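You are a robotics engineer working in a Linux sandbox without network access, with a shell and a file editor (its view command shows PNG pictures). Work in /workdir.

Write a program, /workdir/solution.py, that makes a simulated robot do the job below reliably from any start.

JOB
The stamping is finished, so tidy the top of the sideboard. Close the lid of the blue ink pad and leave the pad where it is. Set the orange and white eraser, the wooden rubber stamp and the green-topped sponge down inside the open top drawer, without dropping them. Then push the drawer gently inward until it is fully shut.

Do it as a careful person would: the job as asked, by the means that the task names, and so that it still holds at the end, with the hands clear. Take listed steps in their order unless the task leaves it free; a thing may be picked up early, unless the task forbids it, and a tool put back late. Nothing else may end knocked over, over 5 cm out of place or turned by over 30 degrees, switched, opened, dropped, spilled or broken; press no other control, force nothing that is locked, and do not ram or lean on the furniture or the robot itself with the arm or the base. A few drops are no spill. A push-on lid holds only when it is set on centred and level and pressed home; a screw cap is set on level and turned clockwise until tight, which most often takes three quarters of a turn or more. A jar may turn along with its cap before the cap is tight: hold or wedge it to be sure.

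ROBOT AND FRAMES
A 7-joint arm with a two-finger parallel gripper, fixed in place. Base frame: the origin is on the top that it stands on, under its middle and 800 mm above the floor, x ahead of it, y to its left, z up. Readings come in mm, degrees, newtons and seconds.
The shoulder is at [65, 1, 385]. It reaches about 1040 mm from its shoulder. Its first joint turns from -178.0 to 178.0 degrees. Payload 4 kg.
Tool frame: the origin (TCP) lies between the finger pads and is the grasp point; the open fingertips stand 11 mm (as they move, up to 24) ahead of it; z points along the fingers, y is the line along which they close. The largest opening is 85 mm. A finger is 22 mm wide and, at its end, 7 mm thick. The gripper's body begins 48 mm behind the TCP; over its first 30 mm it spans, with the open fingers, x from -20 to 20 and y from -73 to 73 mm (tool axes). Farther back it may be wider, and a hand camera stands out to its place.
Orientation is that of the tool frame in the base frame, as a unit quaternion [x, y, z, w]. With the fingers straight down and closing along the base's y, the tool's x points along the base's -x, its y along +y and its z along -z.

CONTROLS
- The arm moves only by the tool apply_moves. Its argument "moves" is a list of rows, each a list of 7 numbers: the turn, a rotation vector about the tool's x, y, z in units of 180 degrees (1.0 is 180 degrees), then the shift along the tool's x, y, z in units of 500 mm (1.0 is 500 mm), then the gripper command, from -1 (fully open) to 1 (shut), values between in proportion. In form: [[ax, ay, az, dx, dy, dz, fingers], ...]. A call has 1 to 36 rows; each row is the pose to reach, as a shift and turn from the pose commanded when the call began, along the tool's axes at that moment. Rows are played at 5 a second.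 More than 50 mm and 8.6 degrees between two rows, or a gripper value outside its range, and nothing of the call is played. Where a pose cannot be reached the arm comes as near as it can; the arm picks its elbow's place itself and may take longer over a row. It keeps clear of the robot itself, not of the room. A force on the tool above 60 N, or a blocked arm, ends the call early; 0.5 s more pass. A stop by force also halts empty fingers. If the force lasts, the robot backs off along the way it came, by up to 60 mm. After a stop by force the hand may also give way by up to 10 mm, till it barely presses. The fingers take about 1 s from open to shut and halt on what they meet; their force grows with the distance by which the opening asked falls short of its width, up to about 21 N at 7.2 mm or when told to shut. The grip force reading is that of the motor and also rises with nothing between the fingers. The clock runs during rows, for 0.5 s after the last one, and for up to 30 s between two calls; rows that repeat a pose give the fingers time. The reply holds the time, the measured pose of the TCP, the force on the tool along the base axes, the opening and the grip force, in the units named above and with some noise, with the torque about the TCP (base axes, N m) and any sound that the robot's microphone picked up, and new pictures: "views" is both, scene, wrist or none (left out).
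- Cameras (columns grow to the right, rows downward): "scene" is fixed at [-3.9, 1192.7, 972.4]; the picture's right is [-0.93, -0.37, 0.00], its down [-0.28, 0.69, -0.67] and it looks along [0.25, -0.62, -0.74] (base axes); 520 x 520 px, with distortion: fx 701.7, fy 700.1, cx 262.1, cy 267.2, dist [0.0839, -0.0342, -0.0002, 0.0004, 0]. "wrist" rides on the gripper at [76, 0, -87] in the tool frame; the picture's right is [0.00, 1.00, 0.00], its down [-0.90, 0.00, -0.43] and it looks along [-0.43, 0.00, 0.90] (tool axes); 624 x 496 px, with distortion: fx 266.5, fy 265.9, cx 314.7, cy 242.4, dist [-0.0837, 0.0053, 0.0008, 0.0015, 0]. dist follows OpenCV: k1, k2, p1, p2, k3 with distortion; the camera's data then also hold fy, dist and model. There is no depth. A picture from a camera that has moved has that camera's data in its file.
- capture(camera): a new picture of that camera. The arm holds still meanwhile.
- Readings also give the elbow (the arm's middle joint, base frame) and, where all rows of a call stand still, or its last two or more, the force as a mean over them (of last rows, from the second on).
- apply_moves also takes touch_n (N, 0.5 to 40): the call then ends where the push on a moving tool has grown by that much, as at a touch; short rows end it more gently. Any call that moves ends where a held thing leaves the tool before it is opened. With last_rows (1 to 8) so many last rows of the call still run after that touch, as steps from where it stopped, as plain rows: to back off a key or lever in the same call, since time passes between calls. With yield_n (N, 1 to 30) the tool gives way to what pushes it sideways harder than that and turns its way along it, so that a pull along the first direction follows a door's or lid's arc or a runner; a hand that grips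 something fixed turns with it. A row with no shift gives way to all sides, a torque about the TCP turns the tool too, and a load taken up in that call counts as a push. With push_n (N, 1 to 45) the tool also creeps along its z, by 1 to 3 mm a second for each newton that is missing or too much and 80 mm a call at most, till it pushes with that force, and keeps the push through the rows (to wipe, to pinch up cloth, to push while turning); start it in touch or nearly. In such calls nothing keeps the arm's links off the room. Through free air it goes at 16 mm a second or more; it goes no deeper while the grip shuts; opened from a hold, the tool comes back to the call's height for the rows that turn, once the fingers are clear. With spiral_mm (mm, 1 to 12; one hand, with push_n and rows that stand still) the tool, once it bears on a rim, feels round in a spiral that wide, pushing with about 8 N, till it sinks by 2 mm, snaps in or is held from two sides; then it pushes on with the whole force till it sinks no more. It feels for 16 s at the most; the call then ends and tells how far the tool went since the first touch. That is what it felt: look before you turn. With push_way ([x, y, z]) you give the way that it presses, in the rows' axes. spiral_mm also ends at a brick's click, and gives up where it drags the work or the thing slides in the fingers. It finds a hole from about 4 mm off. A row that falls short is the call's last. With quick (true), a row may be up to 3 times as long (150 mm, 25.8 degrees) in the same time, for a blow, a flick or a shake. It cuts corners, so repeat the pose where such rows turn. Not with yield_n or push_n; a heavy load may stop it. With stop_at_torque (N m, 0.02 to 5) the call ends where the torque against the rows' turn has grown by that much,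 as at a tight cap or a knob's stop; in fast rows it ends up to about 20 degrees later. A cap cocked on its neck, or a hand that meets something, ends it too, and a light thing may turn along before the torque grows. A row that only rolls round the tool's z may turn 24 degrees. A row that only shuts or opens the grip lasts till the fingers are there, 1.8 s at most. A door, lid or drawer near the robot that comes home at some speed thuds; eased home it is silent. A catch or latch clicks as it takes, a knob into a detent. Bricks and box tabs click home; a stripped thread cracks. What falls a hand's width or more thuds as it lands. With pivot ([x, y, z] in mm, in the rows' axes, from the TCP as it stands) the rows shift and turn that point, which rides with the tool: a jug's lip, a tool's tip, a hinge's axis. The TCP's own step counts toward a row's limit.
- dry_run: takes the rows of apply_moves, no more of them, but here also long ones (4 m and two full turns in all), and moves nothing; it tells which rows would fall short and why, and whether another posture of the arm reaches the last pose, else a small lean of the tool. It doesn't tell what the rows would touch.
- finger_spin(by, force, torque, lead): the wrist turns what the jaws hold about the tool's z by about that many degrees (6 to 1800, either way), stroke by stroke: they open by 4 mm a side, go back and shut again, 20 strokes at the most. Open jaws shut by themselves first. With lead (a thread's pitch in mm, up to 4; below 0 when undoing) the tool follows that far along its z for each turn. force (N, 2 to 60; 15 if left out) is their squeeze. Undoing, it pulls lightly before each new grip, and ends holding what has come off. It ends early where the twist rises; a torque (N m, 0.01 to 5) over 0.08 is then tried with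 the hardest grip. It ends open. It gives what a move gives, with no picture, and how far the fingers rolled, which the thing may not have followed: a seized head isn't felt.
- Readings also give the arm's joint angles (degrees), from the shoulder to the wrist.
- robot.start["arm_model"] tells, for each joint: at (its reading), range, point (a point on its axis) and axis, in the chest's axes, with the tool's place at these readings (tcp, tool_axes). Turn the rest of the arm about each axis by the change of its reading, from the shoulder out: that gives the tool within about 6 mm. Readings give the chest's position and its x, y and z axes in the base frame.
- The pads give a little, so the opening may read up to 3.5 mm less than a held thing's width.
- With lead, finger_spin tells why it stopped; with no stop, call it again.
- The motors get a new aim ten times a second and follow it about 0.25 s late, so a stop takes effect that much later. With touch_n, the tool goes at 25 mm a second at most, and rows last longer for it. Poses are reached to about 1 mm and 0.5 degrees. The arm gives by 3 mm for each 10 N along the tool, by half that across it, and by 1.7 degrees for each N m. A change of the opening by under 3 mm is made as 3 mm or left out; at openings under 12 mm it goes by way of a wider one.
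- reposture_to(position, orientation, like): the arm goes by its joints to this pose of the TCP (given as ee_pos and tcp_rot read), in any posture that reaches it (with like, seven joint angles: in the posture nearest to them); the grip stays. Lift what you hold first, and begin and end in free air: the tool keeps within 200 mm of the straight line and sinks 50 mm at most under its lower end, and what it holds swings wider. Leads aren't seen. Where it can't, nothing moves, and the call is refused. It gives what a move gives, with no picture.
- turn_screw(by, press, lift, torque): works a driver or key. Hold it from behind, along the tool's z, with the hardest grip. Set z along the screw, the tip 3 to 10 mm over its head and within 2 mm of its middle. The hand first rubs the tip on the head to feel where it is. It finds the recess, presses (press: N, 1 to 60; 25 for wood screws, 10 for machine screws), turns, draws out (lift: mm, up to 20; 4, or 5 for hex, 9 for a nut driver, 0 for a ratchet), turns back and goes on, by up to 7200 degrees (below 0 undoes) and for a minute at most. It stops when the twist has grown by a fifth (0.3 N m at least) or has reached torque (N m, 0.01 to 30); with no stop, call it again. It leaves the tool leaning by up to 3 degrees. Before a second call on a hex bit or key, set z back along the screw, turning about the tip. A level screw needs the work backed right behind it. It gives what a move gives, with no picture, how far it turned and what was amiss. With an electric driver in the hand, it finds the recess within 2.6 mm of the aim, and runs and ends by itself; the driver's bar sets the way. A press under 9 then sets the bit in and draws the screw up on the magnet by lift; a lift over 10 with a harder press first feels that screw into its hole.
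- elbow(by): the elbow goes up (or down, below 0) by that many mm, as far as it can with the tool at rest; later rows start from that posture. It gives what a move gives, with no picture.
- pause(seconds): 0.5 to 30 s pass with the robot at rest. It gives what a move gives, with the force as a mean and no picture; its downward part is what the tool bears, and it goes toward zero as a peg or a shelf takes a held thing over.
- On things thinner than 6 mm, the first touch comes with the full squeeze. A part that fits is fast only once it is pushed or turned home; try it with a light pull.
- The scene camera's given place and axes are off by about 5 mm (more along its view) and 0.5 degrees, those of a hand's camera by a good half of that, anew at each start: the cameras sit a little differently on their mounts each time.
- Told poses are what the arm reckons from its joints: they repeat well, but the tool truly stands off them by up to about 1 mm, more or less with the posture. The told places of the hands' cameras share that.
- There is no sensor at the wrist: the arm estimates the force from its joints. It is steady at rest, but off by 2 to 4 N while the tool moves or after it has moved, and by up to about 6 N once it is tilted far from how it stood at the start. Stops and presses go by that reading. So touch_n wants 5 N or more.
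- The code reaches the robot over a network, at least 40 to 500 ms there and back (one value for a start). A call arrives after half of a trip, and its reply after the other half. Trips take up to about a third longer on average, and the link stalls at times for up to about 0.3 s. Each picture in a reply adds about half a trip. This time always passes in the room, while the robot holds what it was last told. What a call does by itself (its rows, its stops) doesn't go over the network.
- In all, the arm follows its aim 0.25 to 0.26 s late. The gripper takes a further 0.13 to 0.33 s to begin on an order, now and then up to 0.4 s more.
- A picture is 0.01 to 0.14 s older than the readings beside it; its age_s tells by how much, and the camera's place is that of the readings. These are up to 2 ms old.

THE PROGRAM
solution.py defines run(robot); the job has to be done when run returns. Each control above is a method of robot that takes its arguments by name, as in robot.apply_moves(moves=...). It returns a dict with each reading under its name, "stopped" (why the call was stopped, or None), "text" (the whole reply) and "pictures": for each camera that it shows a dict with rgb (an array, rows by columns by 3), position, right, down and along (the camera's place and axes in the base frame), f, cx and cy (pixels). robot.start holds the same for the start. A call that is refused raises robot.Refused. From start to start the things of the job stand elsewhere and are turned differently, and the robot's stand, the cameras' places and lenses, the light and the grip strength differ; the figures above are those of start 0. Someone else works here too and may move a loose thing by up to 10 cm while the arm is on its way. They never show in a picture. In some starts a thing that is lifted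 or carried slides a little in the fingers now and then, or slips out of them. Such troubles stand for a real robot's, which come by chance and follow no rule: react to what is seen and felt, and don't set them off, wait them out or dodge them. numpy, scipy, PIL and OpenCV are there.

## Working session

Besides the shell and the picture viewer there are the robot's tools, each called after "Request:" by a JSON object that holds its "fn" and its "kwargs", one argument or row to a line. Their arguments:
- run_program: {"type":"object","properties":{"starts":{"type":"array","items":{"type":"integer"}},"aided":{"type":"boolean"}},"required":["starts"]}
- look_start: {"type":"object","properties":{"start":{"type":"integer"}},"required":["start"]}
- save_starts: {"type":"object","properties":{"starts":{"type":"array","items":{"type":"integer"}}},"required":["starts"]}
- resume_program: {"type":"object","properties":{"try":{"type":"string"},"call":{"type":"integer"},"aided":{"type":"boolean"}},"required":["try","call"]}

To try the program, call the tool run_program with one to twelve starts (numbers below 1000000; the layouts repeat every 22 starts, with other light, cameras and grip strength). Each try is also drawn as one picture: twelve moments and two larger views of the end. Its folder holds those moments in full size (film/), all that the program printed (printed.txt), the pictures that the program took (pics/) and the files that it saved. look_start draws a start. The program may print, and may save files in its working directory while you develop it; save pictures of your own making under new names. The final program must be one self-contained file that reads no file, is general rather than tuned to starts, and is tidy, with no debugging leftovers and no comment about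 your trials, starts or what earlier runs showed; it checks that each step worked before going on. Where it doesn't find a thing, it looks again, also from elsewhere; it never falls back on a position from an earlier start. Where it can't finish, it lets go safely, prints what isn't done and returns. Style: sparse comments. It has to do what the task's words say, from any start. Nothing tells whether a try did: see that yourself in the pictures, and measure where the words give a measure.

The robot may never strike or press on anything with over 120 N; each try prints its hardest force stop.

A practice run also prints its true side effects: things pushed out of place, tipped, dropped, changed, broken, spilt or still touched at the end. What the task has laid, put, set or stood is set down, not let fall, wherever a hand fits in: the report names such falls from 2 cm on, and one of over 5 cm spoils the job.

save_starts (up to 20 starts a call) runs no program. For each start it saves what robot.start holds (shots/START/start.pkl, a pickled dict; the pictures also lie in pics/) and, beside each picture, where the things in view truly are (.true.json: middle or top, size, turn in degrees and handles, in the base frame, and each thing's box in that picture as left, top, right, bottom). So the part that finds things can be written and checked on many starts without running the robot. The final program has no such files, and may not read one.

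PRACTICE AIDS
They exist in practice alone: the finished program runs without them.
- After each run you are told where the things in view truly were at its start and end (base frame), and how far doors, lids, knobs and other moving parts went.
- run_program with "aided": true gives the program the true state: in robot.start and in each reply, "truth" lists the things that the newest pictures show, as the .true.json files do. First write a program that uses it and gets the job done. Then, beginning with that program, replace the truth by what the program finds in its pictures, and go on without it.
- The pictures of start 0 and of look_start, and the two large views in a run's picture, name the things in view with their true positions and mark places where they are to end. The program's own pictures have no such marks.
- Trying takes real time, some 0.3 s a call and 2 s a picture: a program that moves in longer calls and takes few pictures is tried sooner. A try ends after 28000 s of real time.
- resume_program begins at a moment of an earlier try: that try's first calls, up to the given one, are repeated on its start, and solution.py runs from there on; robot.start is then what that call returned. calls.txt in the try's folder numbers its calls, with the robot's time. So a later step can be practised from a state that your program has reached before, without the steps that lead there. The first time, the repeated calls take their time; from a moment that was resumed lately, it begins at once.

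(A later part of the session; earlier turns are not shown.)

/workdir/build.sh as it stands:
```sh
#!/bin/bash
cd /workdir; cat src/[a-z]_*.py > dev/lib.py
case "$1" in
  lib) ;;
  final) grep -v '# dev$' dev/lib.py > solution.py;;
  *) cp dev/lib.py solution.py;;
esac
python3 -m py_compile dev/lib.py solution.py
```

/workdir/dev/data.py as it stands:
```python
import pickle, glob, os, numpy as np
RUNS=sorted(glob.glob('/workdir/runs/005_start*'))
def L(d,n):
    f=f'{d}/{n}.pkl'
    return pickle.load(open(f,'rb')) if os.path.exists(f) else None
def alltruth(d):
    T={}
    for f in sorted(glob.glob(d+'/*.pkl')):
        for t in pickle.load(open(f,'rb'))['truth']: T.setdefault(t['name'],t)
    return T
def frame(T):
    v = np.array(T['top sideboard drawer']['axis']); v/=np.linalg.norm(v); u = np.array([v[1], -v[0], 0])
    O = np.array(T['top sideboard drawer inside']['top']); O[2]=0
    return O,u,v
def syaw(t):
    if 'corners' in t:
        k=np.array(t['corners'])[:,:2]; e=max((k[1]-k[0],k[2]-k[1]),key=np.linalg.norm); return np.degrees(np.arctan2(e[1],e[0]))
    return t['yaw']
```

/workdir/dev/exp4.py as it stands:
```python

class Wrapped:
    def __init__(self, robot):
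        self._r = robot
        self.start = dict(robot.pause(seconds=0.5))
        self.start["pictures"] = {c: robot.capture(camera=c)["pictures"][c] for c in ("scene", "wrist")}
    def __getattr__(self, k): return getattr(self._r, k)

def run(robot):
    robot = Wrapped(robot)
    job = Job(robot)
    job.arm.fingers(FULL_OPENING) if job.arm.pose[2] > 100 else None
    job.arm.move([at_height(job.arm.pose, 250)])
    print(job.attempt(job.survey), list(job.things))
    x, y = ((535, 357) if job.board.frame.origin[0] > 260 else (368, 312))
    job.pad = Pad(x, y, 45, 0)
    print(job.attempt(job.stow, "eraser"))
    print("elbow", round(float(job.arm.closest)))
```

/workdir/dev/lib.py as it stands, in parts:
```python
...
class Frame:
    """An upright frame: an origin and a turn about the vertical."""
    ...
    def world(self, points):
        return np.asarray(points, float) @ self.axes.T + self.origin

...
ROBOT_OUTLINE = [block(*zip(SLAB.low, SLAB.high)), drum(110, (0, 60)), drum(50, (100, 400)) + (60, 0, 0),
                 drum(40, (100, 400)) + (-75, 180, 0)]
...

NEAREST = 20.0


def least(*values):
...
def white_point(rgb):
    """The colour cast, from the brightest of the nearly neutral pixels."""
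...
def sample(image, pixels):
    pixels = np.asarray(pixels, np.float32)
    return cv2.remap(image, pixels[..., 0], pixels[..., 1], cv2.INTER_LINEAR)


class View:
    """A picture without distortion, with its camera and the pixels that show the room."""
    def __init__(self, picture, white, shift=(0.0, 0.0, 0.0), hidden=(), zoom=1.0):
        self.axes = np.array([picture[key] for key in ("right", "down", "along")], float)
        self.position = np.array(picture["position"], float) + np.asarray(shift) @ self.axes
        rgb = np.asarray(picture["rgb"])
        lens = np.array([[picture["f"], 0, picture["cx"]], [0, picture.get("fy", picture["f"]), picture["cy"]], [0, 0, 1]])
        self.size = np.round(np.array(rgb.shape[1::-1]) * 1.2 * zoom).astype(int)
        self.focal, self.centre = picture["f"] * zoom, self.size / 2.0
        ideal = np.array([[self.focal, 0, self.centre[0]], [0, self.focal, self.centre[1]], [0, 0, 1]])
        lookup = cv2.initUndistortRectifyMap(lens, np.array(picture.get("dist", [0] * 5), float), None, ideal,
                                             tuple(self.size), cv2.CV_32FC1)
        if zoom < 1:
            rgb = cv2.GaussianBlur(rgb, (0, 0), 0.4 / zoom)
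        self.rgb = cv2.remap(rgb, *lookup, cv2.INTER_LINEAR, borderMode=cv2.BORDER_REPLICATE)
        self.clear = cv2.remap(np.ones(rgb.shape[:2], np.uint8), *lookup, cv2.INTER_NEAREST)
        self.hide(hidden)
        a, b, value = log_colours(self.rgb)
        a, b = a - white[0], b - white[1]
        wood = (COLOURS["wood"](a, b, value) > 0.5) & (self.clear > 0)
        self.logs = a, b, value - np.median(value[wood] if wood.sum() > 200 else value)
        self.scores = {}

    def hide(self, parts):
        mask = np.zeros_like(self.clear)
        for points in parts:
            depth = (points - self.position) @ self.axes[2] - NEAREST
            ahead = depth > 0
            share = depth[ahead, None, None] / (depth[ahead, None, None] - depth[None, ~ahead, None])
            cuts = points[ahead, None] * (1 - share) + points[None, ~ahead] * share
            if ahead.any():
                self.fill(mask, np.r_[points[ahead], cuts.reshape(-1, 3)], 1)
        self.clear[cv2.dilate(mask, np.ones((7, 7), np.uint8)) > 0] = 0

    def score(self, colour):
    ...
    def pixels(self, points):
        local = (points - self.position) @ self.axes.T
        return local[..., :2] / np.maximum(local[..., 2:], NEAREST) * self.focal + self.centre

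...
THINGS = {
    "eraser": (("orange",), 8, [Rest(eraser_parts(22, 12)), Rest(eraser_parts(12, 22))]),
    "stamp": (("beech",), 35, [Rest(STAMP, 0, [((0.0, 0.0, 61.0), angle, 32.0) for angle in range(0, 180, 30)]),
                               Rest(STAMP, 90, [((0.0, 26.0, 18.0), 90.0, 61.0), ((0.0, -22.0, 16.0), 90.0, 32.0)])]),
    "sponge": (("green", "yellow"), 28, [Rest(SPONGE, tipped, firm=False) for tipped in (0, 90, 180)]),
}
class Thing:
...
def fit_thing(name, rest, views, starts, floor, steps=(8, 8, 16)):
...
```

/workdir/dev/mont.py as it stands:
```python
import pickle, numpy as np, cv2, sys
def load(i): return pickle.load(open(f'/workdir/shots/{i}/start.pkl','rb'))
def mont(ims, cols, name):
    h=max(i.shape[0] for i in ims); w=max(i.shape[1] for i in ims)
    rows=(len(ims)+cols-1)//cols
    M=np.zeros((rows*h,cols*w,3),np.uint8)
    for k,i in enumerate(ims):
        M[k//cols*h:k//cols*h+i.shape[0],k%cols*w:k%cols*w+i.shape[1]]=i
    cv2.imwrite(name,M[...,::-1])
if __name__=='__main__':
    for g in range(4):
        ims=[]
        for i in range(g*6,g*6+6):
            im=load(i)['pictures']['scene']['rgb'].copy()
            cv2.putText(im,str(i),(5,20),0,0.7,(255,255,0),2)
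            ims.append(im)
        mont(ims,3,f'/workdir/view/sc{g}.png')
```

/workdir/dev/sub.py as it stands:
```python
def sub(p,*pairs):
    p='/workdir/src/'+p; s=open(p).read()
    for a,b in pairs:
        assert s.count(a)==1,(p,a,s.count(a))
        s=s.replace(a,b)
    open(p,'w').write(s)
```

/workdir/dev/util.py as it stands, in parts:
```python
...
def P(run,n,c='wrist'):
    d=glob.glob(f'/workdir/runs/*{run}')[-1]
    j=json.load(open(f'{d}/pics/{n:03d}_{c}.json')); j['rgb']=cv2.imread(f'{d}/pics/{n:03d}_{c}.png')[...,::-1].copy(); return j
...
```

```bash
cd /workdir/dev; cat > t35.py <<'E'
from util import *
def view(run,n,white):
    pic=P(run,n); return View(pic,white,(-.6,-.5,-.6),ROBOT_OUTLINE)
for run,ns,place,wn in (('030_start118',(119,125,137),(93,150,-166),89),('024_start118',(78,84),(93,150,-166),8),('024_start124',(161,),(54,189,36),26)):
  white=white_point(P(run,wn)['rgb'])
  for n in ns:
    v=view(run,n,white); th=Thing('eraser',THINGS['eraser'][2][0],Frame(*place))
    def at(p): 
        px=v.pixels(th.frame.world(p))[None,None]; return [round(float(sample(l,px)[0,0]),2) for l in v.logs]
    f=fit_thing('eraser',th.rest,[v],[place],0,(4,4,8))
    print(run,n,'orange',at((-20,6,12)),at((2,6,12)),'white',at((20,0,12)),'wood',at((0,25,0)),at((0,-25,0)),'fit',f.frame.origin.round(),round(f.frame.yaw),round(f.quality,2))
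E
python3 t35.py
```

```text
030_start118 119 orange [0.64, 1.21, -0.68] [0.73, 1.28, -1.07] white [0.26, 0.15, -1.77] wood [0.31, 0.23, -2.18] [0.22, 0.18, -0.83] fit [ 92. 150.   0.] -168 0.89
030_start118 125 orange [0.67, 1.57, -0.46] [0.7, 1.35, -0.8] white [-0.02, 0.06, -0.07] wood [0.5, 0.22, -2.13] [0.27, 0.23, -0.79] fit [ 94. 150.   0.] -167 0.61
030_start118 137 orange [0.61, 0.93, -0.35] [0.75, 1.4, -0.95] white [-0.01, 0.06, -0.21] wood [0.4, 0.23, -2.08] [0.11, 0.05, -0.45] fit [ 91. 151.   0.] -168 0.22
024_start118 78 orange [0.73, 1.39, -0.42] [0.82, 1.48, -0.88] white [0.06, 0.08, -0.08] wood [0.13, 0.15, -0.41] [0.28, 0.16, -0.65] fit [ 94. 152.   0.] -162 0.3
024_start118 84 orange [0.7, 1.16, -0.24] [0.87, 1.45, -0.86] white [0.06, 0.08, -0.33] wood [0.32, 0.14, -1.89] [0.23, 0.17, -0.48] fit [ 93. 150.   0.] -167 0.95
024_start124 161 orange [0.14, 0.02, -0.79] [0.66, 0.95, 0.11] white [0.01, 0.02, 1.05] wood [0.28, 0.15, -0.06] [0.1, -0.01, -0.88] fit [ 54. 188.   0.] 34 0.0
```

```bash
cd /workdir/dev; cat > p7.py <<'E'
from sub import sub
sub('b_vision.py',
('''        self.hide(hidden)
''','''        self.clear[self.covered(hidden)] = 0
'''),
('''        self.logs = a, b, value - np.median(value[wood] if wood.sum() > 200 else value)
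''','''        shade = SLAB_SHADE * self.covered([ROBOT_OUTLINE[0] * (1, 1, 0)]).astype(np.float32)
        self.logs = a, b, value + shade - np.median(value[wood] if wood.sum() > 200 else value)
'''),
('''    def hide(self, parts):
''','''    def covered(self, parts):
'''),
('''        self.clear[cv2.dilate(mask, np.ones((7, 7), np.uint8)) > 0] = 0
''','''        return cv2.dilate(mask, np.ones((7, 7), np.uint8)) > 0
'''),
('''NEAREST = 20.0
''','''NEAREST = 20.0
SLAB_SHADE = 0.8
'''))
E
python3 p7.py; cd ..; ./build.sh lib; cd dev; python3 t35.py | sed 's/orange.*fit//'; cd ..;  cat dev/lib.py dev/exp4.py > solution.py
```

```text
030_start118 119  [ 94. 148.   0.] -166 0.84
030_start118 125  [ 95. 152.   0.] -170 0.66
030_start118 137  [ 93. 150.   0.] -166 0.65
024_start118 78  [ 94. 154.   0.] -166 0.46
024_start118 84  [ 94. 150.   0.] -168 0.75
024_start124 161  [ 54. 188.   0.] 36 0.08
```

Request:
{"fn": "resume_program", "kwargs": {
  "try": "024_start118",
  "call": 66
}}

```text
start 118: the program ran to its end; ended at 320 s after 105 calls; force stops 0; side effects: none; picture: runs/032_start118/film.png
truly, at the start (base frame, mm): ink pad lid middle [573.0, 318.0, 40.0], turned to 110.2 degrees (shut 0.0, open 180.0); eraser middle [151.0, 189.0, 6.0], turned -168.0 degrees; top sideboard drawer inside top [285.0, 493.0, -224.0], turned -135.0 degrees; rubber stamp middle [511.0, 480.0, 39.0], turned 16.0 degrees; sponge middle [338.0, 240.0, 16.0]; top sideboard drawer middle [244.0, 534.0, -170.0], slid to 220.0 (shut 0.0, open 308.0)
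truly, at the end (base frame, mm): ink pad lid middle [535.0, 357.0, 13.0], turned to -0.0 degrees (shut 0.0, open 180.0); eraser middle [202.0, 575.0, -219.0], turned 135.0 degrees; top sideboard drawer inside top [285.0, 493.0, -224.0], turned -135.0 degrees; rubber stamp middle [511.0, 480.0, 39.0], turned 16.0 degrees; sponge middle [338.0, 240.0, 16.0]; top sideboard drawer middle [244.0, 534.0, -170.0], slid to 220.0 (shut 0.0, open 308.0); marker pen cap middle [163.0, 467.0, -216.0], turned -50.0 degrees; marker pen middle [202.0, 500.0, -216.0], turned -50.0 degrees; letter scale tare button middle [516.0, 623.0, 19.0], slid to -0.0 (shut 0.0, open 2.0); ink pad middle [535.0, 357.0, 6.0], turned 135.0 degrees; ruler middle [361.0, 417.0, -223.0], turned -135.0 degrees; index card middle [347.0, 559.0, -223.0], turned 135.0 degrees; mug middle [443.0, 123.0, 48.0], turned -165.0 degrees
truly, parts that move: ink pad lid turns from 0 (shut) to 180 (open) degrees: 110.2 at the start, -0 to 110.2 on the way, -0 at the end; top sideboard drawer slides from 0 (shut) to 308 (open) mm: 220 at the start, 220 to 220 on the way, 220 at the end; letter scale tare button slides from 0 (shut) to 2 (open) mm: -0 at the start, -0 to -0 on the way, -0 at the end; right sideboard door turns from 0 (shut) to 108 (open) degrees: 0 at the start, 0 to 0 on the way, 0 at the end
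None ['eraser', 'stamp', 'sponge']
eraser q 0.46 0.44 [4. 0.] p -45.0 sk -10 w 22 (array([ 94., 150.,   0.]), 194, array([211., 163.,  27.,   4., -45.,   0.]))
eraser grip 21.8 30.9
down [-120.  -70.] -9 0.8 21.8 31.1
SETBACK stow eraser the eraser does not go into the drawer as it was held [263. 344. 110.  36. -45.   0.] 36.3
eraser q 0.91 0.91 [0.  0.5] p -12.0 sk 0 w 22 
eraser grip 21.8 31.0
down [  0. 132.] -90 0.2 21.8 31.0
eraser in drawer [ -1. 137.] 0.82
None
elbow 159
```

```bash
cd /workdir && ./build.sh && wc -l solution.py src/*.py && cat build.sh
```

```text
  1542 solution.py
   149 src/a_head.py
   195 src/b_vision.py
   281 src/c_things.py
   329 src/d_plan.py
    94 src/e_arm.py
   494 src/f_job.py
  3084 total
#!/bin/bash
cd /workdir; cat src/[a-z]_*.py > dev/lib.py
case "$1" in
  lib) ;;
  final) grep -v '# dev$' dev/lib.py > solution.py;;
  *) cp dev/lib.py solution.py;;
esac
python3 -m py_compile dev/lib.py solution.py
```

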